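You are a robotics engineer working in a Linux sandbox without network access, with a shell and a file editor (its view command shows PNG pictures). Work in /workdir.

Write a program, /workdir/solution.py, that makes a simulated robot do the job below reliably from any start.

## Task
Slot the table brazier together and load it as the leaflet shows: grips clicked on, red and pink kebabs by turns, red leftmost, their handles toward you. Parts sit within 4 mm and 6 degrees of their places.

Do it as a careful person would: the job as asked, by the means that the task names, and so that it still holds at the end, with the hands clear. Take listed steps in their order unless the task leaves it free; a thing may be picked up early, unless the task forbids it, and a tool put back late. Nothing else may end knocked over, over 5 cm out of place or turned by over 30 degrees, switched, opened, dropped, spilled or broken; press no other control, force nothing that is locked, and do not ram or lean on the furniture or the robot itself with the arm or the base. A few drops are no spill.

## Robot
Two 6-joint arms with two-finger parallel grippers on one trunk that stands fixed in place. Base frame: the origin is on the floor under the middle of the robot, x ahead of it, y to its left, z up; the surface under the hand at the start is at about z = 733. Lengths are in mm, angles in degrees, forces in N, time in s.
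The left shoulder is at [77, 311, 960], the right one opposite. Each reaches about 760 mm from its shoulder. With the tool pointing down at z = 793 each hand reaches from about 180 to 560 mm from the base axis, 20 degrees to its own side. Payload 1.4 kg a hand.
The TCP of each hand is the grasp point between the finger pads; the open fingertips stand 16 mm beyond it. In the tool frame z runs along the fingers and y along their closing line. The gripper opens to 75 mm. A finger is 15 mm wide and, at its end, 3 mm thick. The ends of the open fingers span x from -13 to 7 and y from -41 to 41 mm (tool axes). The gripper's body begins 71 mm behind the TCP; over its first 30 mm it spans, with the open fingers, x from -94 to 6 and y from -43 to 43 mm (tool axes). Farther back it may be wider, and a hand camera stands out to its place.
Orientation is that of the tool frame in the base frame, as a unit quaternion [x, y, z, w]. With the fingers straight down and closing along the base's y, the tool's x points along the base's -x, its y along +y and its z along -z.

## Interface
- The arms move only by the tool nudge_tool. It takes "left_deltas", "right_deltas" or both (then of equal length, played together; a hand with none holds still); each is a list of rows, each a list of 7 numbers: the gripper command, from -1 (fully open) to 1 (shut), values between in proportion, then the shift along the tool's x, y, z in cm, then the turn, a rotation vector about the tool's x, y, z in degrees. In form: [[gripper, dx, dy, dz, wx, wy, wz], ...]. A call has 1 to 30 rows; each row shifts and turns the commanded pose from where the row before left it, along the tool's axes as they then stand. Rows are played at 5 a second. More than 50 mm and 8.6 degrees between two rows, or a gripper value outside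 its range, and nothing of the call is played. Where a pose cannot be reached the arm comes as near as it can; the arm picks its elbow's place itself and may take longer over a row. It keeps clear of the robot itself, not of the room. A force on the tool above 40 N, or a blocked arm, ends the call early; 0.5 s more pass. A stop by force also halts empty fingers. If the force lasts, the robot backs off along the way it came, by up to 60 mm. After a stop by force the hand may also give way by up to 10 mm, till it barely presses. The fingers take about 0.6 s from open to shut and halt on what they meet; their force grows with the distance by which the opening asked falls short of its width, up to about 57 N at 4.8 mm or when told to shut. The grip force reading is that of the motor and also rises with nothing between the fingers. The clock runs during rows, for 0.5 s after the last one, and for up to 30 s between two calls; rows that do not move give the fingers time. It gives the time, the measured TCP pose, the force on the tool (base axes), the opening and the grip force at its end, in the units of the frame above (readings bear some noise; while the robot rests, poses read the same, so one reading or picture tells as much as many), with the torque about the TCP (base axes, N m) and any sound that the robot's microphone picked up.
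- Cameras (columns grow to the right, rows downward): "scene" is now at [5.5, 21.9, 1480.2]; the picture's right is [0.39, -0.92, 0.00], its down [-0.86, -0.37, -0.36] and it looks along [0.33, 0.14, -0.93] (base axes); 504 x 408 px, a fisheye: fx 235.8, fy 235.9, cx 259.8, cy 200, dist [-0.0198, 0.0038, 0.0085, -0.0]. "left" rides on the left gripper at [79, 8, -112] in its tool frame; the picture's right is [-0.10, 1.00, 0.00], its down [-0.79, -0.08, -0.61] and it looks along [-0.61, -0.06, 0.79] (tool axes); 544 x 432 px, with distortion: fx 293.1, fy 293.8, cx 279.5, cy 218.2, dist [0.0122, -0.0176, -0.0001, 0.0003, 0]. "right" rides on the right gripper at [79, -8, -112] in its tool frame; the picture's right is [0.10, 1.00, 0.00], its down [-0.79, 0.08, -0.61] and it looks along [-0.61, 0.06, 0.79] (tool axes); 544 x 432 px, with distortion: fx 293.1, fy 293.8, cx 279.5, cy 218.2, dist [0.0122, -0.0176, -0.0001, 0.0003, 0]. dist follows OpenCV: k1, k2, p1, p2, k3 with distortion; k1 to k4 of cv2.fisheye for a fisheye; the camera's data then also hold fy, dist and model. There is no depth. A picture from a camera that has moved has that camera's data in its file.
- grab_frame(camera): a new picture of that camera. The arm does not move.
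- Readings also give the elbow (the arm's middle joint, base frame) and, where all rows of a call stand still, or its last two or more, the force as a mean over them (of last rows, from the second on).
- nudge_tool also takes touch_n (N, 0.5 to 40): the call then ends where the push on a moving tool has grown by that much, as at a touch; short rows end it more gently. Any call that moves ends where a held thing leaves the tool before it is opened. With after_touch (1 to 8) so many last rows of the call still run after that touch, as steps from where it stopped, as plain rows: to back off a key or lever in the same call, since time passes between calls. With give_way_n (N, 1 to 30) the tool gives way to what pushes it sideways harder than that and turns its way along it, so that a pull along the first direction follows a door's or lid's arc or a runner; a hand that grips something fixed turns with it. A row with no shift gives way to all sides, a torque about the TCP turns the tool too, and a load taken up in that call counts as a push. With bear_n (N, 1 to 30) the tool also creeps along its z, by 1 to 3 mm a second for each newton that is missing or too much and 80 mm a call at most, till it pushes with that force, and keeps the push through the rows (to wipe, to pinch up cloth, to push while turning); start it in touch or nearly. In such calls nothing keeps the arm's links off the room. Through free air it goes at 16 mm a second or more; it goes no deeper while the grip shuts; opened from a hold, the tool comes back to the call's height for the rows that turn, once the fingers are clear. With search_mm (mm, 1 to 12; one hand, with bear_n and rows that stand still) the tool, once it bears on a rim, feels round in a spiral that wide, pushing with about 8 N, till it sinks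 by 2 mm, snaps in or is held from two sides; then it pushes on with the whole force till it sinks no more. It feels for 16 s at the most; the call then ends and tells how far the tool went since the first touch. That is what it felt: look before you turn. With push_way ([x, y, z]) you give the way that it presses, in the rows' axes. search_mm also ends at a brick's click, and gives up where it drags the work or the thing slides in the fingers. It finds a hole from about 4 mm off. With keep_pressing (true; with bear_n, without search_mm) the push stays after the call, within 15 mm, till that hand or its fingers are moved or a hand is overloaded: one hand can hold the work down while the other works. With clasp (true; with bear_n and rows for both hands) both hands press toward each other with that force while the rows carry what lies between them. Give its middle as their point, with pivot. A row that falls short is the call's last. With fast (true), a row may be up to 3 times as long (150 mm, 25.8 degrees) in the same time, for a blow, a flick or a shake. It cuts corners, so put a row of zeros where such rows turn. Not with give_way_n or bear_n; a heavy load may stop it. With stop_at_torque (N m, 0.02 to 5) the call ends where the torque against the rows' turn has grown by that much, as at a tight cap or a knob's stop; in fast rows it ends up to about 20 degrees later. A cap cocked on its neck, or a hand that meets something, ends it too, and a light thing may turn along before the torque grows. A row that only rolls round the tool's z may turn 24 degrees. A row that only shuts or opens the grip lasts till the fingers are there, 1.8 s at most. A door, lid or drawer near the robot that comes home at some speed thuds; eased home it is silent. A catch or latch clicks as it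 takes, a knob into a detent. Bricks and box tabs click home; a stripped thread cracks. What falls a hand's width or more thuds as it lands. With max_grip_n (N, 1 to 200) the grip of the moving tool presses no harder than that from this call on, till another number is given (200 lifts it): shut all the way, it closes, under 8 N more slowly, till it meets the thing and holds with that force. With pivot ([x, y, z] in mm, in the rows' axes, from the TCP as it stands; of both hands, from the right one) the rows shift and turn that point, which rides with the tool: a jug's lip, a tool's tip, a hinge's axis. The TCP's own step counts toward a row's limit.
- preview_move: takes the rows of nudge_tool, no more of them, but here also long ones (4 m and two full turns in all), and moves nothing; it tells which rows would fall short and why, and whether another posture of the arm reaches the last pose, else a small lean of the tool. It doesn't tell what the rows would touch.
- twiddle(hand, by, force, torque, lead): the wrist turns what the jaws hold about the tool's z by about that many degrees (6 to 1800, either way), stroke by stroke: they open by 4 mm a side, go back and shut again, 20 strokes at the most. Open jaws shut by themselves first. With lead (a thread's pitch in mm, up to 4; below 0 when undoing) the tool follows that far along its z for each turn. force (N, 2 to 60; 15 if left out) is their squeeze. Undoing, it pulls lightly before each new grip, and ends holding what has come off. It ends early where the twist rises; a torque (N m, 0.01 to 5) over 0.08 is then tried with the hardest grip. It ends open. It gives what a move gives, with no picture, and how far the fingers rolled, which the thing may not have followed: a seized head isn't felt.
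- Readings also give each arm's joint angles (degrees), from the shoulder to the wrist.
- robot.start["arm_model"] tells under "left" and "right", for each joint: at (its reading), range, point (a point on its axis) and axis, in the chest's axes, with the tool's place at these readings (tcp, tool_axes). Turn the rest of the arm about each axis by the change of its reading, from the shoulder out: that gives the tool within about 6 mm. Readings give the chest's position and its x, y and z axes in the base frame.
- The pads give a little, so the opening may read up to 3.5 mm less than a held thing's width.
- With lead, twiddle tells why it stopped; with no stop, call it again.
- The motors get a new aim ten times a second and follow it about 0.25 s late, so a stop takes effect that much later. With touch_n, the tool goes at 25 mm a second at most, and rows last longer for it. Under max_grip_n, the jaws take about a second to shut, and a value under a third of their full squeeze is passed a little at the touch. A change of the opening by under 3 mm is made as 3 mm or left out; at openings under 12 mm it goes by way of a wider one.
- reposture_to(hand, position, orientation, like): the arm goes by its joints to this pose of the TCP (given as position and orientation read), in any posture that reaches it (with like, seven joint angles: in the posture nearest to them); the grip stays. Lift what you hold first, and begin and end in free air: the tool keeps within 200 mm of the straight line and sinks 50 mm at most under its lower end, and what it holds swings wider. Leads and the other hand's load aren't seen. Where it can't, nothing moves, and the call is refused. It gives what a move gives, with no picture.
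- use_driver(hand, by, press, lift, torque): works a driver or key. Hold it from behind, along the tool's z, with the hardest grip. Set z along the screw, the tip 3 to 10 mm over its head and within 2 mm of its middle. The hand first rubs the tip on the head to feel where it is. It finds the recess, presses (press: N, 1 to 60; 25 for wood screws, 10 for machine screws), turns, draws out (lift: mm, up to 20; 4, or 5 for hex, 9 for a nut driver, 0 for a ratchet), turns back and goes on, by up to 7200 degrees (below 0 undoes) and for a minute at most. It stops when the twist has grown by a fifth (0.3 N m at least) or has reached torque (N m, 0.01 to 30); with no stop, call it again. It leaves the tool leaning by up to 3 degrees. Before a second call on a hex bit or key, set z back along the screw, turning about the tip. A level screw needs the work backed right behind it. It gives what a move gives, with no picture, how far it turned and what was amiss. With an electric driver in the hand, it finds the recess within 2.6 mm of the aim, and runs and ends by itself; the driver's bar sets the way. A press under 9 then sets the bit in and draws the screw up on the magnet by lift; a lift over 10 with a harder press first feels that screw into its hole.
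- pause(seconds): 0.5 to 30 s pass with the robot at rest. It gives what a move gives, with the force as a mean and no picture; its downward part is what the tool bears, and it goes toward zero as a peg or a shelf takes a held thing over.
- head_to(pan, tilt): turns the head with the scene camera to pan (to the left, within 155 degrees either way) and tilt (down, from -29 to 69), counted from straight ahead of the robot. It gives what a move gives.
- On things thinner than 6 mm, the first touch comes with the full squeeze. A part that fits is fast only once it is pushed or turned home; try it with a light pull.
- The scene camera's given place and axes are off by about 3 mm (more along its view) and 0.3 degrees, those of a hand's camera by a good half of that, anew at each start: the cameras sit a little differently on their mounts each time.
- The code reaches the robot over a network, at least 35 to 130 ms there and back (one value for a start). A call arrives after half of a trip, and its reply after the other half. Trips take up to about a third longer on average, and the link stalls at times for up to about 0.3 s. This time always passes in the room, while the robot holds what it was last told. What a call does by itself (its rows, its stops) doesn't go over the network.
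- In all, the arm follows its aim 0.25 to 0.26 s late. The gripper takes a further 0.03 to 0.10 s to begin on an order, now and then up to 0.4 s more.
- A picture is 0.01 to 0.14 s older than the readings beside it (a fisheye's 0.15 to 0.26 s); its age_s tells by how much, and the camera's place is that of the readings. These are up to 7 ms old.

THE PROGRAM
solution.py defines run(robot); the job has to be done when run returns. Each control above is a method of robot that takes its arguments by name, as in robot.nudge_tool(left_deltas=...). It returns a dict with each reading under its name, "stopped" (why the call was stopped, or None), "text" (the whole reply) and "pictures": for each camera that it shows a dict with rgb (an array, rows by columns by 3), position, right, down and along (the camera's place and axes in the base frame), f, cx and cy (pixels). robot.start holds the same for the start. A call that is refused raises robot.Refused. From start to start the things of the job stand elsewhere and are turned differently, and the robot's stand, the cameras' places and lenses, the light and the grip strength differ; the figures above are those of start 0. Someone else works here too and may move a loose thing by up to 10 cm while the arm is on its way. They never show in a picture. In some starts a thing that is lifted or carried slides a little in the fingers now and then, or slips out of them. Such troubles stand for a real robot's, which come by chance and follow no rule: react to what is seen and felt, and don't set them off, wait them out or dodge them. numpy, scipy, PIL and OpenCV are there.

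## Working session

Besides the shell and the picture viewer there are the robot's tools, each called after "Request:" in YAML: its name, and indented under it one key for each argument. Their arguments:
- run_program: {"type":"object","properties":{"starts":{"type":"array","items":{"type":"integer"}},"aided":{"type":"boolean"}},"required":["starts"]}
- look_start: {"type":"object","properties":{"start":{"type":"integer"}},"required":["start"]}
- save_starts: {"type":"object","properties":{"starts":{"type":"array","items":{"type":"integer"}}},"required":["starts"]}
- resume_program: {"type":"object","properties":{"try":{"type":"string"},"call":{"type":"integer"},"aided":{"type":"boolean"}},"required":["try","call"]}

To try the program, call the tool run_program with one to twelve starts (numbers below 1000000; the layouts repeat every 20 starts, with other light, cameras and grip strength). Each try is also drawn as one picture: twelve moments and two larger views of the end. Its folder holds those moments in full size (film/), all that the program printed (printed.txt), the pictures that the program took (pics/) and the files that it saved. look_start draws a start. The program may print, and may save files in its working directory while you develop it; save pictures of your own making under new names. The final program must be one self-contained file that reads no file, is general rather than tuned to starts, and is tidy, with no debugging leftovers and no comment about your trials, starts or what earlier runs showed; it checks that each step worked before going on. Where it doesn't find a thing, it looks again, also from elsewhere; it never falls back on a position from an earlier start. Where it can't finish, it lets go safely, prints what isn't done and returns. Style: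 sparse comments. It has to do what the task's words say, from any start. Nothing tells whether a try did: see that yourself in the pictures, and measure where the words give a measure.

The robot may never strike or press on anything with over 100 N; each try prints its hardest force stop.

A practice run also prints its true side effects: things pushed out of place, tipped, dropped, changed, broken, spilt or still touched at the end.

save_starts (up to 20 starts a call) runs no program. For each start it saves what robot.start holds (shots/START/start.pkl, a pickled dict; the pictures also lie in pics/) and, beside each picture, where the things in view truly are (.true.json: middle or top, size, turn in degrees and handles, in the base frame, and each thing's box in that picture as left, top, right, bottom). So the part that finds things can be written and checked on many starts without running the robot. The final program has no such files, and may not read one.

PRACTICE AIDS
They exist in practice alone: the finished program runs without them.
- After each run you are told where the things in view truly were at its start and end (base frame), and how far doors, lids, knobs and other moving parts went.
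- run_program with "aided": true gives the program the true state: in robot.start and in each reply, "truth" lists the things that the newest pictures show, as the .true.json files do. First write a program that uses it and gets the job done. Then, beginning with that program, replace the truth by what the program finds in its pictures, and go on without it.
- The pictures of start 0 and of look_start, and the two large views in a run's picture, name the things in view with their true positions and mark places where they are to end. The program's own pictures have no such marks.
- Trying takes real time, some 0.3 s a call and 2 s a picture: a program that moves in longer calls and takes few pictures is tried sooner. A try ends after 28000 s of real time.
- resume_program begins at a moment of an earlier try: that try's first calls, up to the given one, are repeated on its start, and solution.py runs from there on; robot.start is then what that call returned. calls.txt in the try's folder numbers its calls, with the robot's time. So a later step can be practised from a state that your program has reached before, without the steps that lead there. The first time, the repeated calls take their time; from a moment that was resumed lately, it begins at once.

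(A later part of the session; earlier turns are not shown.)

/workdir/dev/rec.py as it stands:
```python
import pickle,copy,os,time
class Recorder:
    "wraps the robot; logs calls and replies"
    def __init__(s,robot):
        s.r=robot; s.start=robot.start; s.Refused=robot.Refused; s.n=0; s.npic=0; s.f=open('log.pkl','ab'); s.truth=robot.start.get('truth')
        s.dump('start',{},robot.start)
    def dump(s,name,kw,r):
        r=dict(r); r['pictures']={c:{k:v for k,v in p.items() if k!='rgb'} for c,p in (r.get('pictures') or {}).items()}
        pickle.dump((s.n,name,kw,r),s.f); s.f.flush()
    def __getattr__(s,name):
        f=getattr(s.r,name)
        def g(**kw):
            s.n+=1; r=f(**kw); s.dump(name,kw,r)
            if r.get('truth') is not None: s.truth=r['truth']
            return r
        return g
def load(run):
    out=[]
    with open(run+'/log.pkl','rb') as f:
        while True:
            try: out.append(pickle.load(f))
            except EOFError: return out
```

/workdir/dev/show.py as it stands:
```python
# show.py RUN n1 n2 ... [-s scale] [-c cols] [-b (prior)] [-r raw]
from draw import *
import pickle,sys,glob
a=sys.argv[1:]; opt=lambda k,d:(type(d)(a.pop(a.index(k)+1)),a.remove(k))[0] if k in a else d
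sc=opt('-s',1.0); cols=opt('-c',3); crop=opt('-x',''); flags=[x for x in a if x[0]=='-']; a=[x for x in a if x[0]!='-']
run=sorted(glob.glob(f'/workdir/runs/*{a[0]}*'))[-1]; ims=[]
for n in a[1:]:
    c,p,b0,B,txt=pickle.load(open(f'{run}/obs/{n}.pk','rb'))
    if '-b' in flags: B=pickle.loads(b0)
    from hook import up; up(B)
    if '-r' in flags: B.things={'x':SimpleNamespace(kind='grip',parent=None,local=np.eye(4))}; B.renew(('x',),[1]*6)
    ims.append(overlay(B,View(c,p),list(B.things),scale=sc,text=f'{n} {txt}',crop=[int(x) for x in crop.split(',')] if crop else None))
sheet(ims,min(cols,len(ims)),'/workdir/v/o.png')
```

Request:
run_program:
  starts: [302,311,312,316,318,300]
  aided: true

```text
start 302: the program ran to its end; ended at 1148 s after 578 calls; force stops 0; side effects: none; picture: runs/068_start302/film.png
truly, at the start (base frame, mm): brazier base middle [454.0, 22.0, 747.0], turned -91.0 degrees; brazier end plate middle [500.0, 330.0, 801.0], turned -90.0 degrees; notched side plate middle [390.0, 330.0, 776.0], turned -90.0 degrees; brazier end plate middle [630.0, 291.0, 750.0], turned 16.0 degrees; notched side plate middle [445.0, 330.0, 776.0], turned -90.0 degrees; coal grate middle [290.0, 341.0, 749.0], turned 95.0 degrees; charcoal briquette middle [255.0, -1.0, 749.0], turned -130.0 degrees; charcoal briquette middle [251.0, -118.0, 749.0], turned 87.0 degrees; lamb cube kebab middle [434.0, -199.0, 751.0], turned -84.0 degrees; minced kebab middle [444.0, -293.0, 751.0], turned -84.0 degrees; lamb cube kebab middle [439.0, -246.0, 751.0], turned -84.0 degrees; minced kebab middle [458.0, -433.0, 751.0], turned -84.0 degrees; lamb cube kebab middle [453.0, -386.0, 751.0], turned -84.0 degrees; minced kebab middle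 [449.0, -340.0, 751.0], turned -84.0 degrees; wooden carrying grip middle [236.0, -213.0, 739.0], turned -39.0 degrees; wooden carrying grip middle [243.0, -406.0, 746.0], turned -109.0 degrees
truly, at the end (base frame, mm): brazier base middle [469.0, 22.0, 747.0], turned -80.0 degrees; brazier end plate middle [446.0, 142.0, 803.0], turned -170.0 degrees; notched side plate middle [404.0, 10.0, 808.0], turned 100.0 degrees; brazier end plate middle [490.0, -98.0, 803.0], turned 10.0 degrees; notched side plate middle [532.0, 34.0, 808.0], turned -80.0 degrees; coal grate middle [470.0, 22.0, 791.0], turned 101.0 degrees; charcoal briquette middle [480.0, -45.0, 795.0], turned -80.0 degrees; charcoal briquette middle [455.0, 88.0, 795.0], turned 99.0 degrees; lamb cube kebab middle [444.0, -41.0, 839.0], turned -80.0 degrees; minced kebab middle [423.0, 71.0, 839.0], turned -80.0 degrees; lamb cube kebab middle [419.0, 110.0, 839.0], turned -80.0 degrees; minced kebab middle [452.0, -78.0, 839.0], turned -80.0 degrees; lamb cube kebab middle [432.0, 35.0, 839.0], turned -80.0 degrees; minced kebab middle [438.0, -3.0, 839.0], turned -80.0 degrees; wooden carrying grip middle [490.0, -98.0, 863.0], turned 11.0 degrees; wooden carrying grip middle [446.0, 142.0, 863.0], turned 10.0 degrees
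setback: lost sight of briquette2
pink_kebab2 does not sit right
the brazier is assembled and loaded

start 311: the program ran to its end; ended at 1064 s after 570 calls; force stops 0; side effects: none; picture: runs/068_start311/film.png
truly, at the start (base frame, mm): brazier base middle [528.0, 110.0, 747.0], turned -85.0 degrees; brazier end plate middle [550.0, 430.0, 801.0], turned -90.0 degrees; notched side plate middle [440.0, 430.0, 776.0], turned -90.0 degrees; brazier end plate middle [721.0, 449.0, 744.0], turned -101.0 degrees; notched side plate middle [495.0, 430.0, 776.0], turned -90.0 degrees; coal grate middle [322.0, 449.0, 749.0], turned -92.0 degrees; charcoal briquette middle [309.0, 240.0, 749.0], turned 96.0 degrees; charcoal briquette middle [371.0, 222.0, 749.0], turned -87.0 degrees; lamb cube kebab middle [520.0, -137.0, 751.0], turned -87.0 degrees; minced kebab middle [526.0, -230.0, 751.0], turned -87.0 degrees; lamb cube kebab middle [523.0, -183.0, 751.0], turned -87.0 degrees; minced kebab middle [534.0, -371.0, 751.0], turned -87.0 degrees; lamb cube kebab middle [531.0, -324.0, 751.0], turned -87.0 degrees; minced kebab middle [528.0, -277.0, 751.0], turned -87.0 degrees; wooden carrying grip middle [340.0, -25.0, 739.0], turned -153.0 degrees; wooden carrying grip middle [323.0, -174.0, 746.0], turned -101.0 degrees
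truly, at the end (base frame, mm): brazier base middle [487.0, 92.0, 747.0], turned -80.0 degrees; brazier end plate middle [467.0, 212.0, 803.0], turned 10.0 degrees; notched side plate middle [422.0, 81.0, 808.0], turned 99.0 degrees; brazier end plate middle [507.0, -29.0, 803.0], turned -170.0 degrees; notched side plate middle [551.0, 102.0, 808.0], turned 99.0 degrees; coal grate middle [488.0, 92.0, 791.0], turned -81.0 degrees; charcoal briquette middle [499.0, 25.0, 795.0], turned 100.0 degrees; charcoal briquette middle [476.0, 159.0, 795.0], turned -80.0 degrees; lamb cube kebab middle [437.0, 180.0, 839.0], turned -81.0 degrees; minced kebab middle [470.0, -8.0, 839.0], turned -81.0 degrees; lamb cube kebab middle [461.0, 30.0, 839.0], turned -81.0 degrees; minced kebab middle [444.0, 141.0, 839.0], turned -81.0 degrees; lamb cube kebab middle [450.0, 105.0, 839.0], turned -81.0 degrees; minced kebab middle [457.0, 68.0, 839.0], turned -81.0 degrees; wooden carrying grip middle [507.0, -29.0, 863.0], turned 10.0 degrees; wooden carrying grip middle [467.0, 212.0, 863.0], turned 9.0 degrees
setback: lost sight of grip2
setback: missed red_kebab3
pink_kebab2 does not sit right
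the brazier is assembled and loaded

start 312: the program ran to its end; ended at 1404 s after 699 calls; force stops 1, the hardest at 54 N; side effects: none; picture: runs/068_start312/film.png
truly, at the start (base frame, mm): brazier base middle [473.0, -1.0, 747.0], turned 86.0 degrees; brazier end plate middle [500.0, 330.0, 801.0], turned -90.0 degrees; notched side plate middle [390.0, 330.0, 776.0], turned -90.0 degrees; brazier end plate middle [668.0, 298.0, 744.0], turned 88.0 degrees; notched side plate middle [445.0, 330.0, 776.0], turned -90.0 degrees; coal grate middle [284.0, 351.0, 749.0], turned -91.0 degrees; charcoal briquette middle [241.0, 88.0, 749.0], turned 134.0 degrees; charcoal briquette middle [268.0, -118.0, 749.0], turned -50.0 degrees; lamb cube kebab middle [441.0, -228.0, 751.0], turned -87.0 degrees; minced kebab middle [446.0, -322.0, 751.0], turned -87.0 degrees; lamb cube kebab middle [444.0, -275.0, 751.0], turned -87.0 degrees; minced kebab middle [455.0, -462.0, 751.0], turned -87.0 degrees; lamb cube kebab middle [452.0, -415.0, 751.0], turned -87.0 degrees; minced kebab middle [449.0, -368.0, 751.0], turned -87.0 degrees; wooden carrying grip middle [230.0, -224.0, 739.0], turned -77.0 degrees; wooden carrying grip middle [239.0, -435.0, 739.0], turned 37.0 degrees
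truly, at the end (base frame, mm): brazier base middle [407.0, 25.0, 747.0], turned 90.0 degrees; brazier end plate middle [406.0, 146.0, 803.0], turned -180.0 degrees; notched side plate middle [341.0, 25.0, 809.0], turned 90.0 degrees; brazier end plate middle [408.0, -97.0, 804.0], turned 0.0 degrees; notched side plate middle [472.0, 25.0, 809.0], turned 90.0 degrees; coal grate middle [407.0, 26.0, 791.0], turned -90.0 degrees; charcoal briquette middle [408.0, -43.0, 794.0], turned -90.0 degrees; charcoal briquette middle [406.0, 93.0, 795.0], turned 91.0 degrees; lamb cube kebab middle [372.0, -32.0, 839.0], turned -90.0 degrees; minced kebab middle [371.0, -71.0, 839.0], turned -89.0 degrees; lamb cube kebab middle [372.0, 43.0, 839.0], turned -89.0 degrees; minced kebab middle [371.0, 82.0, 839.0], turned -89.0 degrees; lamb cube kebab middle [371.0, 120.0, 839.0], turned -90.0 degrees; minced kebab middle [372.0, 6.0, 839.0], turned -90.0 degrees; wooden carrying grip middle [406.0, 146.0, 863.0], turned -180.0 degrees; wooden carrying grip middle [408.0, -96.0, 863.0], turned 1.0 degrees
setback: no way to take a briquette to its place
setback: missed briquette2
setback: lost sight of grip1
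setback: lost sight of grip1
setback: lost sight of grip1
setback: lost sight of grip1
setback: lost sight of grip1
the brazier is assembled and loaded

start 316: the program ran to its end; ended at 1033 s after 561 calls; force stops 0; side effects: none; picture: runs/068_start316/film.png
truly, at the start (base frame, mm): brazier base middle [531.0, 50.0, 747.0], turned -94.0 degrees; brazier end plate middle [663.0, 390.0, 749.0], turned 91.0 degrees; notched side plate middle [440.0, 380.0, 776.0], turned -90.0 degrees; brazier end plate middle [620.0, 496.0, 759.0], turned -89.0 degrees; notched side plate middle [495.0, 380.0, 776.0], turned -90.0 degrees; coal grate middle [322.0, 345.0, 749.0], turned -86.0 degrees; charcoal briquette middle [305.0, 74.0, 749.0], turned 28.0 degrees; charcoal briquette middle [359.0, -66.0, 749.0], turned -111.0 degrees; lamb cube kebab middle [493.0, -205.0, 751.0], turned -78.0 degrees; minced kebab middle [512.0, -297.0, 751.0], turned -78.0 degrees; lamb cube kebab middle [503.0, -251.0, 751.0], turned -78.0 degrees; minced kebab middle [540.0, -435.0, 751.0], turned -78.0 degrees; lamb cube kebab middle [531.0, -389.0, 751.0], turned -78.0 degrees; minced kebab middle [521.0, -343.0, 751.0], turned -78.0 degrees; wooden carrying grip middle [280.0, -121.0, 746.0], turned -99.0 degrees; wooden carrying grip middle [292.0, -287.0, 746.0], turned -64.0 degrees
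truly, at the end (base frame, mm): brazier base middle [500.0, 58.0, 747.0], turned -81.0 degrees; brazier end plate middle [519.0, -62.0, 804.0], turned 10.0 degrees; notched side plate middle [435.0, 47.0, 808.0], turned 100.0 degrees; brazier end plate middle [479.0, 178.0, 803.0], turned 10.0 degrees; notched side plate middle [563.0, 69.0, 808.0], turned 99.0 degrees; coal grate middle [499.0, 59.0, 791.0], turned -81.0 degrees; charcoal briquette middle [488.0, 126.0, 795.0], turned -81.0 degrees; charcoal briquette middle [511.0, -9.0, 795.0], turned -80.0 degrees; lamb cube kebab middle [461.0, 71.0, 839.0], turned -81.0 degrees; minced kebab middle [457.0, 108.0, 839.0], turned -80.0 degrees; lamb cube kebab middle [475.0, -3.0, 839.0], turned -81.0 degrees; minced kebab middle [480.0, -42.0, 839.0], turned -80.0 degrees; lamb cube kebab middle [451.0, 146.0, 839.0], turned -80.0 degrees; minced kebab middle [470.0, 34.0, 839.0], turned -81.0 degrees; wooden carrying grip middle [479.0, 178.0, 863.0], turned 9.0 degrees; wooden carrying grip middle [519.0, -61.0, 863.0], turned 9.0 degrees
red_kebab3 does not sit right
setback: lost sight of pink_kebab3
the brazier is assembled and loaded

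start 318: the program ran to its end; ended at 1130 s after 600 calls; force stops 0; side effects: none; picture: runs/068_start318/film.png
truly, at the start (base frame, mm): brazier base middle [562.0, 18.0, 747.0], turned -91.0 degrees; brazier end plate middle [600.0, 330.0, 801.0], turned -90.0 degrees; notched side plate middle [490.0, 330.0, 776.0], turned -90.0 degrees; brazier end plate middle [717.0, 358.0, 753.0], turned -88.0 degrees; notched side plate middle [545.0, 330.0, 776.0], turned -90.0 degrees; coal grate middle [369.0, 251.0, 749.0], turned -95.0 degrees; charcoal briquette middle [370.0, 94.0, 749.0], turned 175.0 degrees; charcoal briquette middle [379.0, -13.0, 749.0], turned -48.0 degrees; lamb cube kebab middle [528.0, -222.0, 751.0], turned -95.0 degrees; minced kebab middle [520.0, -316.0, 751.0], turned -95.0 degrees; lamb cube kebab middle [524.0, -269.0, 751.0], turned -95.0 degrees; minced kebab middle [508.0, -457.0, 751.0], turned -95.0 degrees; lamb cube kebab middle [512.0, -410.0, 751.0], turned -95.0 degrees; minced kebab middle [516.0, -363.0, 751.0], turned -95.0 degrees; wooden carrying grip middle [319.0, -190.0, 739.0], turned 95.0 degrees; wooden carrying grip middle [328.0, -313.0, 746.0], turned -76.0 degrees
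truly, at the end (base frame, mm): brazier base middle [470.0, 3.0, 747.0], turned -77.0 degrees; brazier end plate middle [443.0, 122.0, 803.0], turned -167.0 degrees; notched side plate middle [407.0, -11.0, 808.0], turned 103.0 degrees; brazier end plate middle [497.0, -116.0, 803.0], turned -167.0 degrees; notched side plate middle [534.0, 17.0, 808.0], turned 103.0 degrees; coal grate middle [473.0, 4.0, 791.0], turned -78.0 degrees; charcoal briquette middle [455.0, 69.0, 795.0], turned 103.0 degrees; charcoal briquette middle [486.0, -62.0, 795.0], turned 103.0 degrees; lamb cube kebab middle [448.0, -61.0, 839.0], turned -77.0 degrees; minced kebab middle [423.0, 51.0, 839.0], turned -77.0 degrees; lamb cube kebab middle [417.0, 88.0, 839.0], turned -77.0 degrees; minced kebab middle [458.0, -98.0, 839.0], turned -77.0 degrees; lamb cube kebab middle [432.0, 14.0, 839.0], turned -77.0 degrees; minced kebab middle [440.0, -23.0, 839.0], turned -77.0 degrees; wooden carrying grip middle [497.0, -116.0, 863.0], turned 12.0 degrees; wooden carrying grip middle [443.0, 122.0, 863.0], turned 12.0 degrees
setback: red_kebab2 has slipped out of the fingers
the brazier is assembled and loaded

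start 300: the program ran to its end; ended at 1132 s after 594 calls; force stops 0; side effects: none; picture: runs/068_start300/film.png
truly, at the start (base frame, mm): brazier base middle [517.0, 102.0, 747.0], turned -98.0 degrees; brazier end plate middle [729.0, 313.0, 762.0], turned 85.0 degrees; notched side plate middle [440.0, 430.0, 776.0], turned -90.0 degrees; brazier end plate middle [605.0, 430.0, 801.0], turned -90.0 degrees; notched side plate middle [495.0, 430.0, 776.0], turned -90.0 degrees; coal grate middle [313.0, 433.0, 749.0], turned 81.0 degrees; charcoal briquette middle [309.0, 244.0, 749.0], turned 134.0 degrees; charcoal briquette middle [319.0, -65.0, 749.0], turned 107.0 degrees; lamb cube kebab middle [556.0, -162.0, 751.0], turned -100.0 degrees; minced kebab middle [539.0, -255.0, 751.0], turned -100.0 degrees; lamb cube kebab middle [547.0, -208.0, 751.0], turned -100.0 degrees; minced kebab middle [513.0, -393.0, 751.0], turned -100.0 degrees; lamb cube kebab middle [522.0, -347.0, 751.0], turned -100.0 degrees; minced kebab middle [530.0, -301.0, 751.0], turned -100.0 degrees; wooden carrying grip middle [314.0, -158.0, 739.0], turned 44.0 degrees; wooden carrying grip middle [310.0, -246.0, 739.0], turned 115.0 degrees
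truly, at the end (base frame, mm): brazier base middle [477.0, 58.0, 747.0], turned -98.0 degrees; brazier end plate middle [462.0, -63.0, 803.0], turned -8.0 degrees; notched side plate middle [413.0, 67.0, 808.0], turned 82.0 degrees; brazier end plate middle [494.0, 178.0, 803.0], turned 172.0 degrees; notched side plate middle [542.0, 49.0, 808.0], turned 82.0 degrees; coal grate middle [478.0, 57.0, 791.0], turned 83.0 degrees; charcoal briquette middle [485.0, 124.0, 795.0], turned 82.0 degrees; charcoal briquette middle [469.0, -11.0, 795.0], turned 82.0 degrees; lamb cube kebab middle [455.0, 157.0, 839.0], turned -97.0 degrees; minced kebab middle [450.0, 119.0, 839.0], turned -98.0 degrees; lamb cube kebab middle [446.0, 81.0, 839.0], turned -97.0 degrees; minced kebab middle [442.0, 44.0, 839.0], turned -98.0 degrees; lamb cube kebab middle [436.0, 6.0, 839.0], turned -98.0 degrees; minced kebab middle [427.0, -31.0, 839.0], turned -97.0 degrees; wooden carrying grip middle [494.0, 178.0, 863.0], turned 173.0 degrees; wooden carrying grip middle [462.0, -63.0, 863.0], turned 172.0 degrees
setback: lost sight of base
setback: side_plate2 does not go in
setback: red_kebab3 has slipped out of the fingers
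the brazier is assembled and loaded
```

```bash
cd /workdir/dev; python3 lg.py 068_start302 -p | awk '/choose.*pink/{f=1} f' | cut -c1-190 | head -120
```

```text
  choose ('right', 'pink_kebab3') edge [-23.2 0. 7.2 0. 156. 0. ] 4.1
  [469] R T:16/99/1.5 p1:16/98/0.3 p2:11/90/0.6 p3*:23/93/1.2
  at grasp [0. 0.1 0.2]
  closed 22.9 [2.2 0. -0.9 -0.2 0.2 0. ]
  [475] R T:16/99/1.3 p1:16/97/0.8 p2:11/100/0.1 p3*:22/92/1.4
  in hand 22.9 [-1.2 0.1 2.8 0.4 -5.2 0.7]
CK 475 r2 clock 936 t=1112 M356
  put pink_kebab3 right ('pink_kebab', 0) [6.]
  [477] R S1:58/87/2.0 G:44/73/1.6 g2:17/89/0.7 p3*:21/89/0.5 B*:0/0/0.0
  blind [0.6 -0.6 14.2 -0.4 0. -0.2]
  [482] R S1:79/84/1.2 E1:23/94/1.6 r1:22/87/1.2 p3*:22/92/0.4 B*:0/0/0.0
  [483] L g2:16/77/1.3 E1:20/76/1.0 S1:22/91/1.5 p3*:12/95/1.0 B*:7/83/0.1
  mouth [-4.7 -0.5 13.4 0.5 5.2 0.9] [0.4 0.4 0.4 1.9 0.2 0.3]
  down [-0.4 0.5 -0.7 0.1 -0.4 0. ] [-0.5 0.3 0.6]
  [489] L g2:16/83/0.8 E1:20/86/0.8 r2:11/86/0.4 p3*:11/99/1.0
  placed [-0.6 -0.2 0.4 -0.4 0.2 0.1]
CK 489 p3 clock 960 t=1141 M356
  choose ('right', 'pink_kebab1') edge [-22.1 0. 7.2 0. 164. 0. ] 3.4
  [493] R T:16/100/1.6 p2:18/97/0.4 p1*:17/98/0.3
  at grasp [0.2 -0.5 -0.6]
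  closed 23.0 [1. 1. -1.4 -0.2 0.1 -0.1]
  [499] R T:16/100/1.4 p2:17/97/0.9 p1*:20/90/0.7
  in hand 22.9 [0.6 0. -1.3 0.2 -0.3 0.1]
CK 499 p3 clock 977 t=1156 M356
  put pink_kebab1 right ('pink_kebab', 1) [2.5]
  [501] R S1:71/87/1.9 G:51/72/0.9 g1:19/72/0.8 p1*:21/87/0.5 B*:0/0/0.0
  blind [0.8 -0.7 15.9 0.1 0.3 -0.2]
  [504] R S1:80/81/3.6 g1:20/67/1.3 G:45/73/0.7 p1*:21/86/0.7 B*:0/0/0.0
  [505] L r3:18/91/0.6 E2:14/50/0.4 p2:11/83/0.2 p1*:24/91/1.1 B*:4/75/0.0
  mouth [0.1 0.5 14.2 0.5 1.1 0.2] [0.3 0.4 0.6 1.3 0.3 0.3]
  down [0.4 -0.4 -0.9 0.2 -0.1 -0.1] [0.3 -0.4 0.5]
  [511] L r3:18/78/0.5 E2:15/57/0.4 r2:19/97/0.5 p1*:20/96/1.1
  placed [0.8 -0.5 0.3 -0.7 -0.2 -0.2]
CK 511 p1 clock 1000 t=1189 M356
  choose ('right', 'pink_kebab2') edge [-48.4 0. 6.7 0. 132. 0. ] 6.7
  [515] R T:12/92/1.7 p2*:18/98/2.8
  at grasp [-1.6 -1.3 -2.1]
  closed 23.0 [-1.8 1.5 -0.6 -0. -0.1 -0.3]
  [523] R T:12/95/1.1 p2*:19/84/0.9
  in hand 23.0 [-3.8 0.2 2.2 -0.2 -0.4 0.5]
CK 523 p1 clock 1023 t=1209 M356
  put pink_kebab2 right ('pink_kebab', 2) [4.]
  [525] R S1:27/69/0.8 p1:22/85/1.2 T:8/93/1.1 p2*:20/81/0.4 B*:0/0/0.0
  blind [0.4 -0.2 15.6 0. 0.3 -0.2]
  [528] R S1:35/73/1.5 T:9/90/0.4 r2:19/89/0.8 p2*:20/78/0.6 B*:0/0/0.0
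  [529] L p1:20/88/0.4 r2:23/96/0.4 T:9/81/0.7 p2*:20/83/1.3 B*:0/0/0.0
  mouth [0.2 -0.4 15.5 0.4 0.7 -0.1] [0.5 0.6 0.8 1.5 0.4 0.3]
  down [-0.2 -0.1 0.2 0.1 -0.4 -0.1] [-0.2 -0. 1.3]
  [535] L p1:20/89/0.3 r2:23/96/0.3 E2:17/56/0.6 p2*:20/94/1.1
  placed [-1.3 -0.1 0.2 -0.2 0.2 -0. ]
CK 535 p2 clock 1047 t=1244 M356
  [538] L p1:21/85/0.1 r3:19/92/0.1 r2:21/92/0.3 p2:20/76/0.2
  check red_kebab1 16 0.8 [1.8 0.4 0.2 0.3 -0.1 0.1]
  check red_kebab2 21 0.92 [0.4 0.6 -0. -4.2 -0.3 0.2]
  check red_kebab3 19 0.92 [1.2 0.1 -0.2 -2. -0.3 0.1]
  check pink_kebab1 21 0.85 [1.2 -0.3 0.3 -2.1 -0.4 0.4]
  check pink_kebab2 20 0.76 [-1.8 0. 0.4 -0.6 -0.1 0.2]
  check pink_kebab3 18 0.88 [0.2 -0.9 0.6 0.6 -0.3 0. ]
  check grip1 10 0.82 [0.5 -0.3 -0.4 -0.3 0.4 0.1]
  check grip2 8 0.98 [0.3 -0.2 0.1 0.1 -0.3 -0.3]
  [540] L r3:24/82/0.3 p1:23/76/0.2 T:15/92/0.5 p2:20/61/0.5
  check red_kebab1 8 1.0 [1.8 0.6 0.6 0.3 -0.1 0.2]
  check red_kebab2 21 0.81 [-0.1 0.2 -0.1 -4.1 -0.2 0.2]
  check red_kebab3 24 0.82 [1.2 0.1 0. -1.7 -0.2 0.1]
  check pink_kebab1 23 0.76 [0.9 -0.5 0.3 -1.8 -0.2 0.4]
  check pink_kebab2 21 0.8 [-2.8 -1.8 2.1 -0.9 -0.5 -1.2]
  check pink_kebab3 20 0.95 [0.1 -0.7 0.6 1.1 -0. 0.2]
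  check grip1 8 0.75 [0.6 -0. -0.4 -0.4 0.3 0.1]
  check grip2 10 0.77 [0.5 -0.1 0.2 0.4 -0.5 -0.4]
  [543] R p2:22/89/0.2 r2:22/95/0.2 p1:21/96/0.2 r3:19/86/0.2
  [545] R p2:24/96/0.5 r2:22/87/0.4 p1:18/83/0.3 g1:15/62/0.4
  reconsider pink_kebab2 [(0.59), (0.74)] [-3.2 -0.6 0.1 -2.5 0.1 0.4]
CK 545 p1 clock 1077 t=1272 M356
  choose ('right', 'pink_kebab2') edge [-50.6 0. 11.5 0. 140. 0. ] 11.2
  [548] R S1:45/83/1.3 T:9/80/0.7 p1:22/90/1.5 p2*:22/92/0.8
  at grasp [0.3 0.1 -0.7]
  closed 23.0 [0.8 -0.7 -0.4 0.1 0.2 0.2]
  [555] R S1:40/74/2.2 p1:23/80/0.8 T:9/85/0.6 p2*:18/93/0.6
  in hand 23.0 [-0.2 0. -0.5 0. -0.1 0.1]
CK 555 p1 clock 1094 t=1288 M356
  put pink_kebab2 right ('pink_kebab', 2) [3.1]
  [557] R S1:32/79/1.8 T:8/86/0.7 g1:13/81/0.5 p2*:18/90/0.4 B*:0/0/0.0
  blind [-0.1 -1. 14. -0. 0.4 -0. ]
  [560] R S1:43/84/1.7 T:9/94/0.2 p1:22/88/0.4 p2*:18/96/0.7 B*:0/0/0.0
  [561] L r2:24/97/0.3 p1:19/93/0.5 E2:10/82/0.6 p2*:24/96/1.5 B*:0/0/0.0
  mouth [0.5 -0.4 13.5 0.3 1.3 0.2] [0.4 0.5 0.4 0.8 0.2 0.2]
  down [1.2 0.8 -0.2 -0.2 -0.5 -0.1] [1. 1.1 0.9]
  [567] L r2:24/95/0.8 p1:19/94/0.3 E2:11/96/0.6 p2*:21/96/1.2
  placed [1.8 0.1 -0.1 -1.5 -0. 0.3]
CK 567 p2 clock 1112 t=1314 M356
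  [570] L p2:19/71/0.5 r1:20/93/0.5 p3:20/87/0.4 r3:19/97/0.2
  check red_kebab1 20 0.93 [2.1 0.4 1. -0.2 -0.6 0.1]
  check red_kebab2 19 0.78 [-0.5 -0.3 -0.1 -4.7 0. 0.1]
  check red_kebab3 19 0.97 [1.4 -0.2 -0.1 -2. 0.2 -0.1]
  check pink_kebab1 18 0.82 [0.7 -0.3 0.3 -2.1 -0.1 0.2]
  check pink_kebab2 19 0.92 [0.4 -1.3 2.2 -1.3 -1.4 0.3]
  check pink_kebab3 20 0.87 [-0.8 -0.8 -0.2 -0.5 0.2 0.1]
  check grip1 12 0.8 [0.3 0.2 -0. -0.4 0.2 0.4]
  check grip2 10 0.96 [0.3 0.7 0.8 0. -1.6 0.8]
  [573] R r1:20/84/0.2 p3:20/84/0.4 S1:36/74/0.8 p1:20/96/0.3
  check red_kebab1 19 0.85 [2. 0.5 0.9 0.2 -0.4 0.1]
  check red_kebab2 18 0.95 [-0.7 -0.2 0.1 -4.7 0.2 -0. ]
  check red_kebab3 20 0.8 [1.4 -0.3 -0.3 -1.7 0.1 -0. ]
  check pink_kebab1 20 0.96 [0.6 -0.1 0.5 -2. -0.1 0.3]
  check pink_kebab2 17 0.8 [-0.3 -0.5 3.3 -1.8 -1.2 0.1]
  check pink_kebab3 20 0.84 [-0.6 -0.8 -0.1 0.8 0.2 0.2]
  check grip1 12 0.9 [0.3 0.3 0.1 -0.4 0.2 0.2]
  check grip2 10 0.81 [0.8 -0. -0. -0.1 -1.3 0.3]
  [575] R p2:27/78/0.9 r2:25/88/0.2 p1:23/83/0.3 r3:20/94/0.6
  [577] R r2:25/92/0.3 p2:25/85/0.4 p1:23/84/0.2 g1:16/72/0.5
  reconsider pink_kebab2 [(0.67), (0.64)] [1.2 -0.3 -0.2 -3.5 0. 0.1]
CK 578 end t=1343 M356
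```

```bash
cd /workdir/dev; python3 lg.py 068_start311 -p | awk '/choose.*pink/{f=1} f' | cut -c1-190 | head -120; cat kt.py
```

```text
  choose ('right', 'pink_kebab3') edge [-46.5 0. 6.6 0. 140. 0. ] 6.3
  [470] R p1:19/87/1.8 T:11/98/0.8 p2:10/76/0.2 p3*:21/93/0.5
  at grasp [-0.8 0.4 -1.4]
  closed 23.3 [-0.2 0.1 -0.7 0. 0.2 -0.1]
  [477] R T:11/100/1.1 p1:17/93/0.9 p2:10/70/0.2 p3*:18/97/0.9
  in hand 23.3 [-0.9 0.1 -0.5 0.1 -0.6 0.2]
CK 477 r1 clock 883 t=1047 M331
  put pink_kebab3 right ('pink_kebab', 0) [3.8]
  [479] R S1:38/72/1.1 E2:20/92/1.4 r3:19/89/0.6 p3*:18/95/0.4 B*:0/0/0.0
  blind [0.4 -0.9 17. 0.1 -0.1 0.1]
  [482] R S1:61/74/2.1 r3:22/88/0.2 E2:19/88/1.4 p3*:17/96/0.4 B*:0/0/0.0
  [483] L E2:21/82/1.1 g2:16/85/0.7 r1:10/92/0.8 p3*:15/90/1.5 B*:6/60/0.1
  mouth [-0.4 -0.1 15.9 -0.2 0.5 0.3] [0.6 0.4 1.1 0.9 0.8 0.2]
  down [-0.5 -0.6 -0.8 -0.1 -0.1 -0.1] [-0.5 -0.5 0.7]
  [489] L E2:21/82/0.6 g2:16/86/0.4 r1:15/82/0.5 p3*:9/95/1.2
  placed [-0.3 -0.4 0.5 -0.8 -0.3 -0.2]
CK 489 p3 clock 905 t=1076 M331
  choose ('right', 'pink_kebab1') edge [-24.5 0. 7.2 0. 148. 0. ] 4.8
  [493] R T:16/100/0.8 p2:21/95/0.6 p1*:21/93/0.2
  at grasp [1.9 -0.6 -0.6]
  closed 24.1 [0.4 1. -1.4 0. 0.2 -0.3]
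  [500] R T:16/100/1.1 p2:15/97/0.8 p1*:23/93/1.0
  in hand 24.1 [-0.1 0.1 -1.2 -0.3 -0.7 0.2]
CK 500 p3 clock 922 t=1091 M331
  put pink_kebab1 right ('pink_kebab', 1) [3.3]
  [502] R S1:50/81/1.2 g1:19/81/2.0 G:30/80/0.8 p1*:22/92/0.4 B*:0/0/0.0
  blind [0.9 0.9 18.3 0.4 -0.4 0. ]
  [507] R S1:84/76/2.6 g1:20/76/2.4 G:26/72/0.3 p1*:22/90/0.2 B*:0/0/0.0
  [508] L r2:22/74/0.4 g2:15/86/0.3 p3:20/82/0.3 p1*:22/86/0.9 B*:0/0/0.0
  mouth [0. 1.1 16.7 0.2 0.4 0.2] [0.3 0.4 0.5 1. 0.3 0.2]
  down [0.2 0.9 -0.8 0.1 0.3 -0.1] [-0. 0.9 0.8]
  [513] L r2:22/90/0.3 p3:20/82/0.1 g2:15/86/0.3 p1*:20/90/0.9
  placed [0.9 0.3 0.1 -0.6 -0.1 -0.1]
CK 513 p1 clock 945 t=1120 M331
  choose ('right', 'pink_kebab2') edge [-48.4 0. 6.7 0. 132. 0. ] 6.7
  [517] R T:16/92/0.7 p2*:18/98/0.7
  at grasp [0.7 0.3 0.4]
  closed 22.6 [1.7 -0.6 -0.4 0.2 0.2 0.1]
  [523] R T:16/99/0.7 p2*:16/95/1.1
  in hand 22.5 [-1.1 0.1 3. -0.1 -1.1 0.6]
CK 523 p1 clock 963 p2:11/0 t=1136 M331
  put pink_kebab2 right ('pink_kebab', 2) [3.3]
  [525] R T:9/92/0.7 p1:22/86/0.5 S1:27/68/0.9 p2*:16/86/0.4 B*:0/0/0.0
  blind [-0. 0.1 18.3 -0. -0.2 -0.2]
  [529] R S1:31/77/1.0 T:9/87/0.7 r1:19/83/0.5 p2*:16/82/0.1 B*:0/0/0.0
  [530] L S1:38/86/0.3 G:38/59/0.2 p1:19/93/1.1 p2*:18/85/2.3 B*:0/0/0.0
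  mouth [-0.2 -0.1 17.2 -0.2 0.7 -0.1] [0.6 0.6 0.8 1.4 0.4 0.2]
  down [0.3 0.4 -1.2 -0. -0. -0. ] [0.2 0.5 0.3]
  [536] L S1:40/89/0.4 G:38/61/0.3 E1:13/95/0.5 p2*:18/79/1.9
  placed [-3.7 -0.2 1.1 0.9 -1. 0.9]
CK 536 p2 clock 983 t=1164 M331
  [539] R p2:26/81/0.1 r1:25/89/0.2 p1:20/97/0.5 B:15/96/0.3
  [542] L p2:26/85/0.4 r1:24/83/0.6 T:14/98/0.5 E1:17/82/0.2
  reconsider pink_kebab2 [(0.68), (0.7)] [-3.8 -0.4 0.3 1.1 0. 0.1]
  choose ('right', 'pink_kebab2') edge [-50.6 0. 11.5 0. 140. 0. ] 11.4
  [546] R S1:45/77/0.8 T:9/92/0.7 p1:23/82/0.3 p2*:22/90/0.8
  at grasp [-0.5 0.4 0.4]
  closed 22.9 [0.5 -0.3 -0.2 -0.1 -0.2 -0. ]
  [552] R S1:39/66/1.5 p1:23/87/0.2 T:9/83/0.8 p2*:18/97/1.3
  in hand 22.9 [0.5 0.1 -0. -0.2 -1.3 0.2]
CK 552 p1 clock 1023 t=1198 M331
  put pink_kebab2 right ('pink_kebab', 2) [3.3]
  [554] R S1:40/66/2.5 T:9/78/0.5 p1:23/79/1.2 p2*:18/96/0.6 B*:0/0/0.0
  blind [1.1 0.3 16. -0. 0. -0.1]
  [557] R S1:48/72/0.6 T:9/88/0.3 r1:22/82/0.3 p2*:17/93/0.7 B*:0/0/0.0
  [558] L r1:24/75/0.5 p1:14/85/0.2 E1:11/98/0.2 p2*:25/94/2.0 B*:4/69/0.1
  mouth [1. 0.5 14.3 -0.1 1.2 0.1] [0.4 0.4 0.3 0.9 0.2 0.2]
  down [1.2 -0.1 -0.8 0.1 -0.4 0.1] [1.2 0. 0.3]
  [564] L r1:24/76/0.4 g1:11/86/0.3 E1:11/93/0.3 p2*:21/95/1.1
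  placed [1.3 -0.3 0.1 -1.4 -0.3 0.1]
CK 564 p2 clock 1042 t=1223 M331
  [567] L p3:25/90/0.2 r2:23/79/0.2 p1:22/82/0.2 r1:21/74/0.1
  check red_kebab1 21 0.89 [-1.2 -0.5 -0.7 -2.6 0.4 -1. ]
  check red_kebab2 23 0.79 [0.9 -0.2 0.4 -2.2 -0.3 0.2]
  check red_kebab3 17 0.93 [0.3 -0. 0.4 -0. -0.2 -0.7]
  check pink_kebab1 22 0.82 [0.8 0.5 0.1 -0.6 0. -0.3]
  check pink_kebab2 20 0.84 [1.1 -0.6 0.1 -1.3 -0.3 -0. ]
  check pink_kebab3 25 0.9 [0.1 -0.8 0.7 -1.2 -0.2 -0. ]
  check grip1 5 0.72 [-0.1 0. -0.1 -0.7 0.1 0. ]
  check grip2 15 0.93 [0.1 0.6 0.3 -0.8 -0. -0.1]
  [569] L p1:22/83/0.2 r2:21/81/0.2 p3:19/84/0.3 r3:18/81/0.2
  check red_kebab1 18 0.91 [-1.2 -0.1 -0.1 -2.1 0.2 -0.8]
  check red_kebab2 21 0.82 [0.8 -0.2 0.3 -1.7 -0.3 0.2]
  check red_kebab3 18 0.81 [0.4 -0. 0.4 0.5 -0.1 -0.7]
  check pink_kebab1 22 0.83 [0.8 0.4 0.2 -0.1 -0.1 -0.3]
  check pink_kebab2 19 0.81 [1.1 -0.6 0.3 -1.2 -0.3 -0.1]
  check pink_kebab3 19 0.84 [0.1 -0.9 0.5 -0.7 -0.3 -0. ]
  check grip1 10 0.82 [-0.2 0. -0.2 -0.7 0.1 0.1]
  check grip2 10 0.78 [-0. 0.7 0.6 -0.6 0. -0.1]
CK 570 end t=1242 M331
from rec import load
import numpy as np, sys, glob
from scipy.spatial.transform import Rotation as R
L=load(glob.glob('/workdir/runs/'+sys.argv[1]+'*')[0]); lo=int(sys.argv[2]); hi=int(sys.argv[3]); hand=sys.argv[4]; word=sys.argv[5] if len(sys.argv)>5 else 'minced'
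for n,name,kw,r in L:
    if lo<=n<=hi and r.get('truth') and hand+'_position' in r:
        p=np.array(r[hand+'_position']); y=R.from_quat(r[hand+'_orientation']).as_matrix()[:,1]
        t=min([t for t in r['truth'] if word in t['name']],key=lambda t:np.linalg.norm(np.array(t['centre'])-p))
        print(n,name[:5],p,'roll %.1f'%np.degrees(np.arcsin(y[2])),'w',r[hand+'_grip_width'],t['centre'],t['yaw'],'tilt',t['tilt'],t['foot_top_z'])
```

```bash
cd /workdir/dev; python3 show.py 068_start311 517 523 529 530 536 539 -s 0.9 -c 3; python3 kt.py 068_start311 513 545 right
```

```text
514 nudge [477.   58.8 881.7] roll -1.9 w 32.1 [457.0, 68.0, 839.0] -81.0 tilt 0 [825.0, 853.0]
515 nudge [477.   58.8 881.8] roll -1.9 w 32.1 [457.0, 68.0, 839.0] -81.0 tilt 0 [825.0, 853.0]
516 nudge [ 507.  -230.4  780. ] roll -1.1 w 32.1 [526.0, -230.0, 751.0] -87.0 tilt 0 [737.0, 765.0]
518 nudge [ 506.1 -233.3  777.3] roll -1.2 w 32.1 [526.0, -230.0, 751.0] -87.0 tilt 0 [737.0, 765.0]
519 nudge [ 505.8 -233.7  755.8] roll -1.3 w 32.1 [526.0, -230.0, 751.0] -87.0 tilt 0 [737.0, 765.0]
520 nudge [ 515.8 -232.6  747.5] roll -1.3 w 32.1 [526.0, -230.0, 751.0] -87.0 tilt 0 [737.0, 765.0]
521 nudge [ 516.6 -232.2  748. ] roll -1.2 w 22.6 [526.0, -230.0, 751.0] -86.0 tilt 0 [737.0, 765.0]
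522 nudge [ 516.6 -233.6  788.4] roll -1.4 w 22.5 [525.0, -231.0, 790.0] -86.0 tilt 0 [776.0, 804.0]
524 nudge [454.3 -17.7 883.1] roll -2.8 w 22.5 [460.0, -9.0, 882.0] -80.0 tilt 2 [864.0, 900.0]
526 nudge [457.4 -17.  883.9] roll -2.8 w 22.5 [463.0, -8.0, 883.0] -80.0 tilt 1 [866.0, 900.0]
527 nudge [457.5 -17.  884. ] roll -2.8 w 22.5 [463.0, -8.0, 883.0] -80.0 tilt 1 [866.0, 900.0]
528 nudge [457.4 -16.3 858.3] roll -2.7 w 22.5 [464.0, -8.0, 858.0] -80.0 tilt 1 [841.0, 874.0]
531 nudge [458.4 -16.4 857.6] roll -2.7 w 22.5 [465.0, -8.0, 856.0] -80.0 tilt 1 [842.0, 871.0]
532 nudge [457.6 -15.7 839.3] roll -2.6 w 22.5 [465.0, -8.0, 839.0] -80.0 tilt 0 [825.0, 853.0]
533 nudge [457.7 -15.9 839.5] roll -2.4 w 22.5 [465.0, -8.0, 839.0] -80.0 tilt 0 [825.0, 853.0]
534 nudge [457.1 -16.1 838.9] roll -2.5 w 31.5 [464.0, -8.0, 839.0] -80.0 tilt 0 [825.0, 853.0]
535 nudge [456.3 -14.8 880.3] roll -2.3 w 31.5 [464.0, -8.0, 839.0] -80.0 tilt 0 [825.0, 853.0]
537 nudge [456.4 -14.5 880.8] roll -2.3 w 31.5 [464.0, -8.0, 839.0] -80.0 tilt 0 [825.0, 853.0]
538 nudge [451.8 -35.7 948.3] roll -13.1 w 31.5 [464.0, -8.0, 839.0] -80.0 tilt 0 [825.0, 853.0]
540 nudge [ 166.4 -395.  1003.2] roll -0.1 w 31.5 [464.0, -8.0, 839.0] -80.0 tilt 0 [825.0, 853.0]
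541 nudge [ 166.3 -394.9 1003.1] roll -0.1 w 31.5 [464.0, -8.0, 839.0] -80.0 tilt 0 [825.0, 853.0]
543 nudge [ 166.2 -394.8 1003.1] roll -0.1 w 31.5 [464.0, -8.0, 839.0] -80.0 tilt 0 [825.0, 853.0]
544 nudge [ 166.2 -394.8 1003. ] roll -0.1 w 31.5 [464.0, -8.0, 839.0] -80.0 tilt 0 [825.0, 853.0]
545 nudge [443.3 -21.9 874.2] roll -0.6 w 31.5 [464.0, -8.0, 839.0] -80.0 tilt 0 [825.0, 853.0]
```

View /workdir/v/o.png

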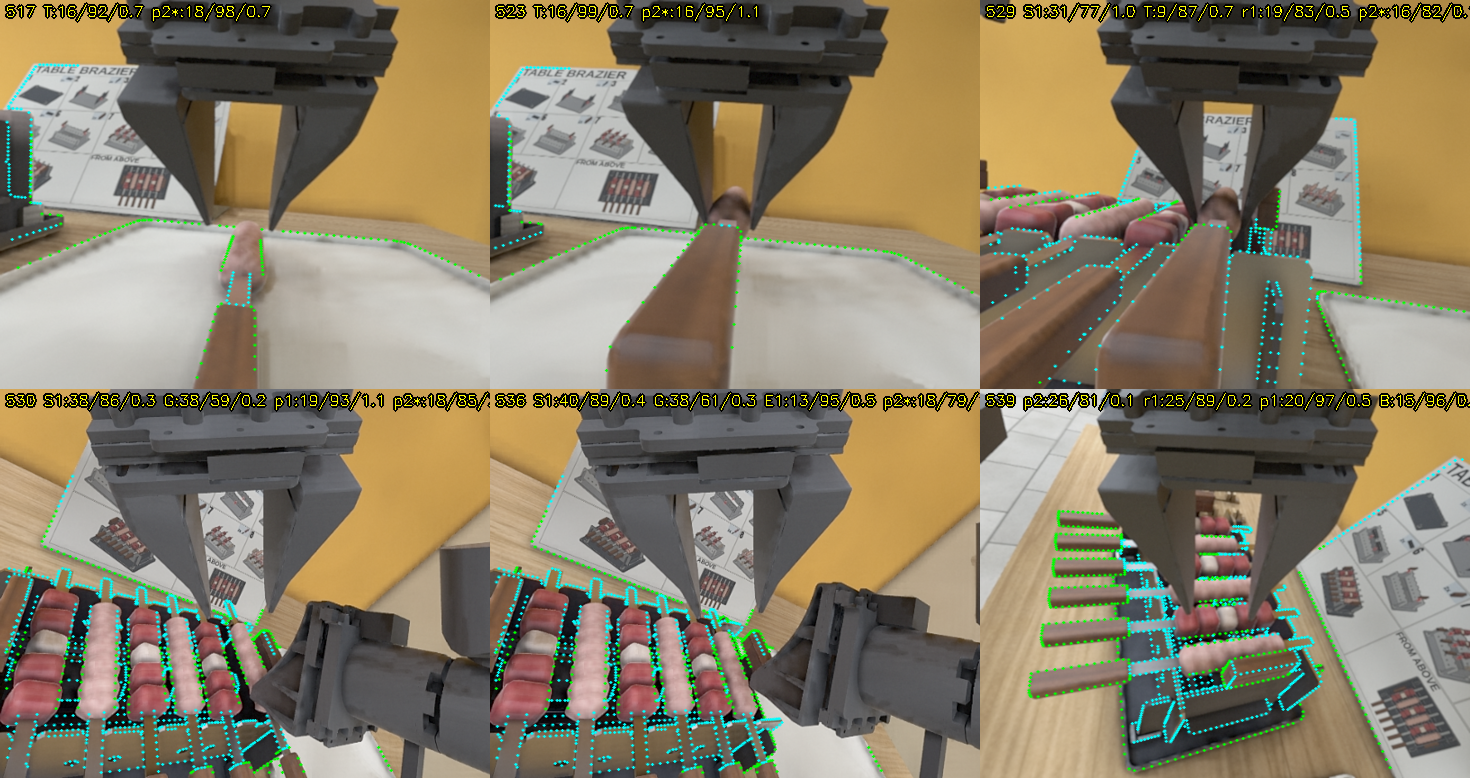

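```bash
cd /workdir; ls runs/067_start312/pics | grep png | tail -110 | tr '\n' ' '; echo; cat dev/mont.py; grep -c . runs/067_start312/calls.txt; sed -n '640,720p' runs/067_start312/calls.txt | awk '{printf "%s:%s:%s ", $1,$2,substr($4,1,5)}'
```

```text
513_right.png 515_right.png 520_left.png 525_scene.png 527_right.png 529_right.png 531_right.png 534_right.png 541_right.png 543_right.png 549_right.png 554_left.png 560_left.png 562_left.png 568_left.png 571_left.png 578_left.png 581_left.png 584_right.png 586_right.png 594_right.png 596_right.png 599_right.png 600_left.png 611_left.png 615_right.png 621_right.png 623_right.png 626_right.png 627_left.png 633_left.png 637_right.png 642_right.png 644_right.png 647_right.png 648_left.png 655_left.png 659_right.png 665_right.png 667_right.png 670_right.png 671_left.png 676_left.png 680_right.png 687_right.png 689_right.png 692_right.png 693_left.png 698_left.png 702_right.png 704_right.png 709_right.png 711_right.png 720_right.png 721_left.png 730_left.png 734_right.png 740_right.png 742_right.png 745_right.png 746_left.png 752_left.png 755_left.png 757_left.png 762_right.png 764_right.png 767_right.png 778_scene.png 782_right.png 784_right.png 786_right.png 789_right.png 798_scene.png 802_right.png 804_right.png 807_right.png 809_right.png 811_right.png 814_right.png 823_scene.png 827_right.png 829_right.png 831_right.png 835_left.png 845_scene.png 849_right.png 851_right.png 853_right.png 857_left.png 867_scene.png 871_right.png 873_right.png 875_right.png 877_right.png 879_right.png 883_left.png 893_scene.png 897_right.png 899_right.png 901_right.png 903_right.png 905_right.png 909_left.png 918_scene.png 922_right.png 924_right.png 926_right.png 928_right.png 930_right.png 933_right.png 
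# montage of a run's own pictures: RUN n1 n2 ... [-c cols] [-s scale]
import sys,glob,cv2,numpy as np
a=sys.argv[1:]; c=4; s=0.7
if '-c' in a: i=a.index('-c'); c=int(a[i+1]); del a[i:i+2]
if '-s' in a: i=a.index('-s'); s=float(a[i+1]); del a[i:i+2]
run=glob.glob(f'/workdir/runs/{a[0]}*')[0]; fs=sorted(glob.glob(run+'/pics/*.png'),key=lambda f:int(f.split('/')[-1].split('_')[0]))
num=lambda f:int(f.split('/')[-1].split('_')[0])
sel=[]
for x in a[1:]:
    lo,hi=(x.split('-')*2)[:2]; sel+=[f for f in fs if int(lo)<=num(f)<=int(hi)]
ims=[]
for f in sel:
    im=cv2.resize(cv2.imread(f),(int(544*s),int(432*s)),interpolation=cv2.INTER_AREA); cv2.putText(im,f.split('/')[-1][:-4],(4,14),0,0.5,(0,255,255),1); ims.append(im)
while len(ims)%c: ims.append(ims[0]*0)
cv2.imwrite('/workdir/v/o.png',np.vstack([np.hstack(ims[i:i+c]) for i in range(0,len(ims),c)]))
887
640:1294.5:nudge 641:1294.6:grab_ 642:1295.2:grab_ 643:1297.6:nudge 644:1298.8:nudge 645:1299.9:nudge 646:1301.9:nudge 647:1302.0:grab_ 648:1307.5:nudge 649:1308.4:nudge 650:1312.4:nudge 651:1312.5:grab_ 652:1313.9:nudge 653:1314.0:grab_ 654:1315.6:nudge 655:1316.8:nudge 656:1318.2:nudge 657:1320.3:nudge 658:1320.4:grab_ 659:1326.4:nudge 660:1326.5:grab_ 661:1329.1:nudge 662:1330.4:nudge 663:1331.6:nudge 664:1337.0:nudge 665:1338.8:nudge 666:1340.1:nudge 667:1341.2:nudge 668:1342.2:nudge 669:1342.3:grab_ 670:1343.3:grab_ 671:1345.3:nudge 672:1346.5:nudge 673:1347.5:nudge 674:1349.3:nudge 675:1350.5:nudge 676:1351.7:nudge 677:1353.8:nudge 678:1353.9:grab_ 679:1360.1:nudge 680:1360.9:nudge 681:1366.2:nudge 682:1366.3:grab_ 683:1367.6:nudge 684:1368.8:nudge 685:1370.0:nudge 686:1371.5:nudge 687:1373.7:nudge 688:1373.8:grab_ 689:1379.3:nudge 690:1379.5:grab_ 691:1385.8:nudge 692:1387.8:nudge 693:1387.9:grab_ 694:1388.6:grab_ 695:1390.3:nudge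 696:1392.1:nudge 697:1393.3:nudge 698:1394.3:nudge 699:1396.2:nudge 700:1396.3:grab_ 701:1401.0:nudge 702:1404.1:nudge 703:1404.2:grab_ 704:1408.0:nudge 705:1408.1:grab_ 706:1416.7:nudge 707:1417.5:nudge 708:1422.2:nudge 709:1422.3:grab_ 710:1426.6:nudge 711:1426.7:grab_ 712:1429.6:nudge 713:1434.6:nudge 714:1434.7:grab_ 715:1436.2:nudge 716:1437.2:nudge 717:1438.5:nudge 718:1440.4:nudge 719:1442.1:nudge 720:1444.2:pause 
```

```bash
cd /workdir/dev; python3 mont.py 067_start312 698-746 755-767 782-789 -c 5 -s 0.58
```

```text
(no output)
```

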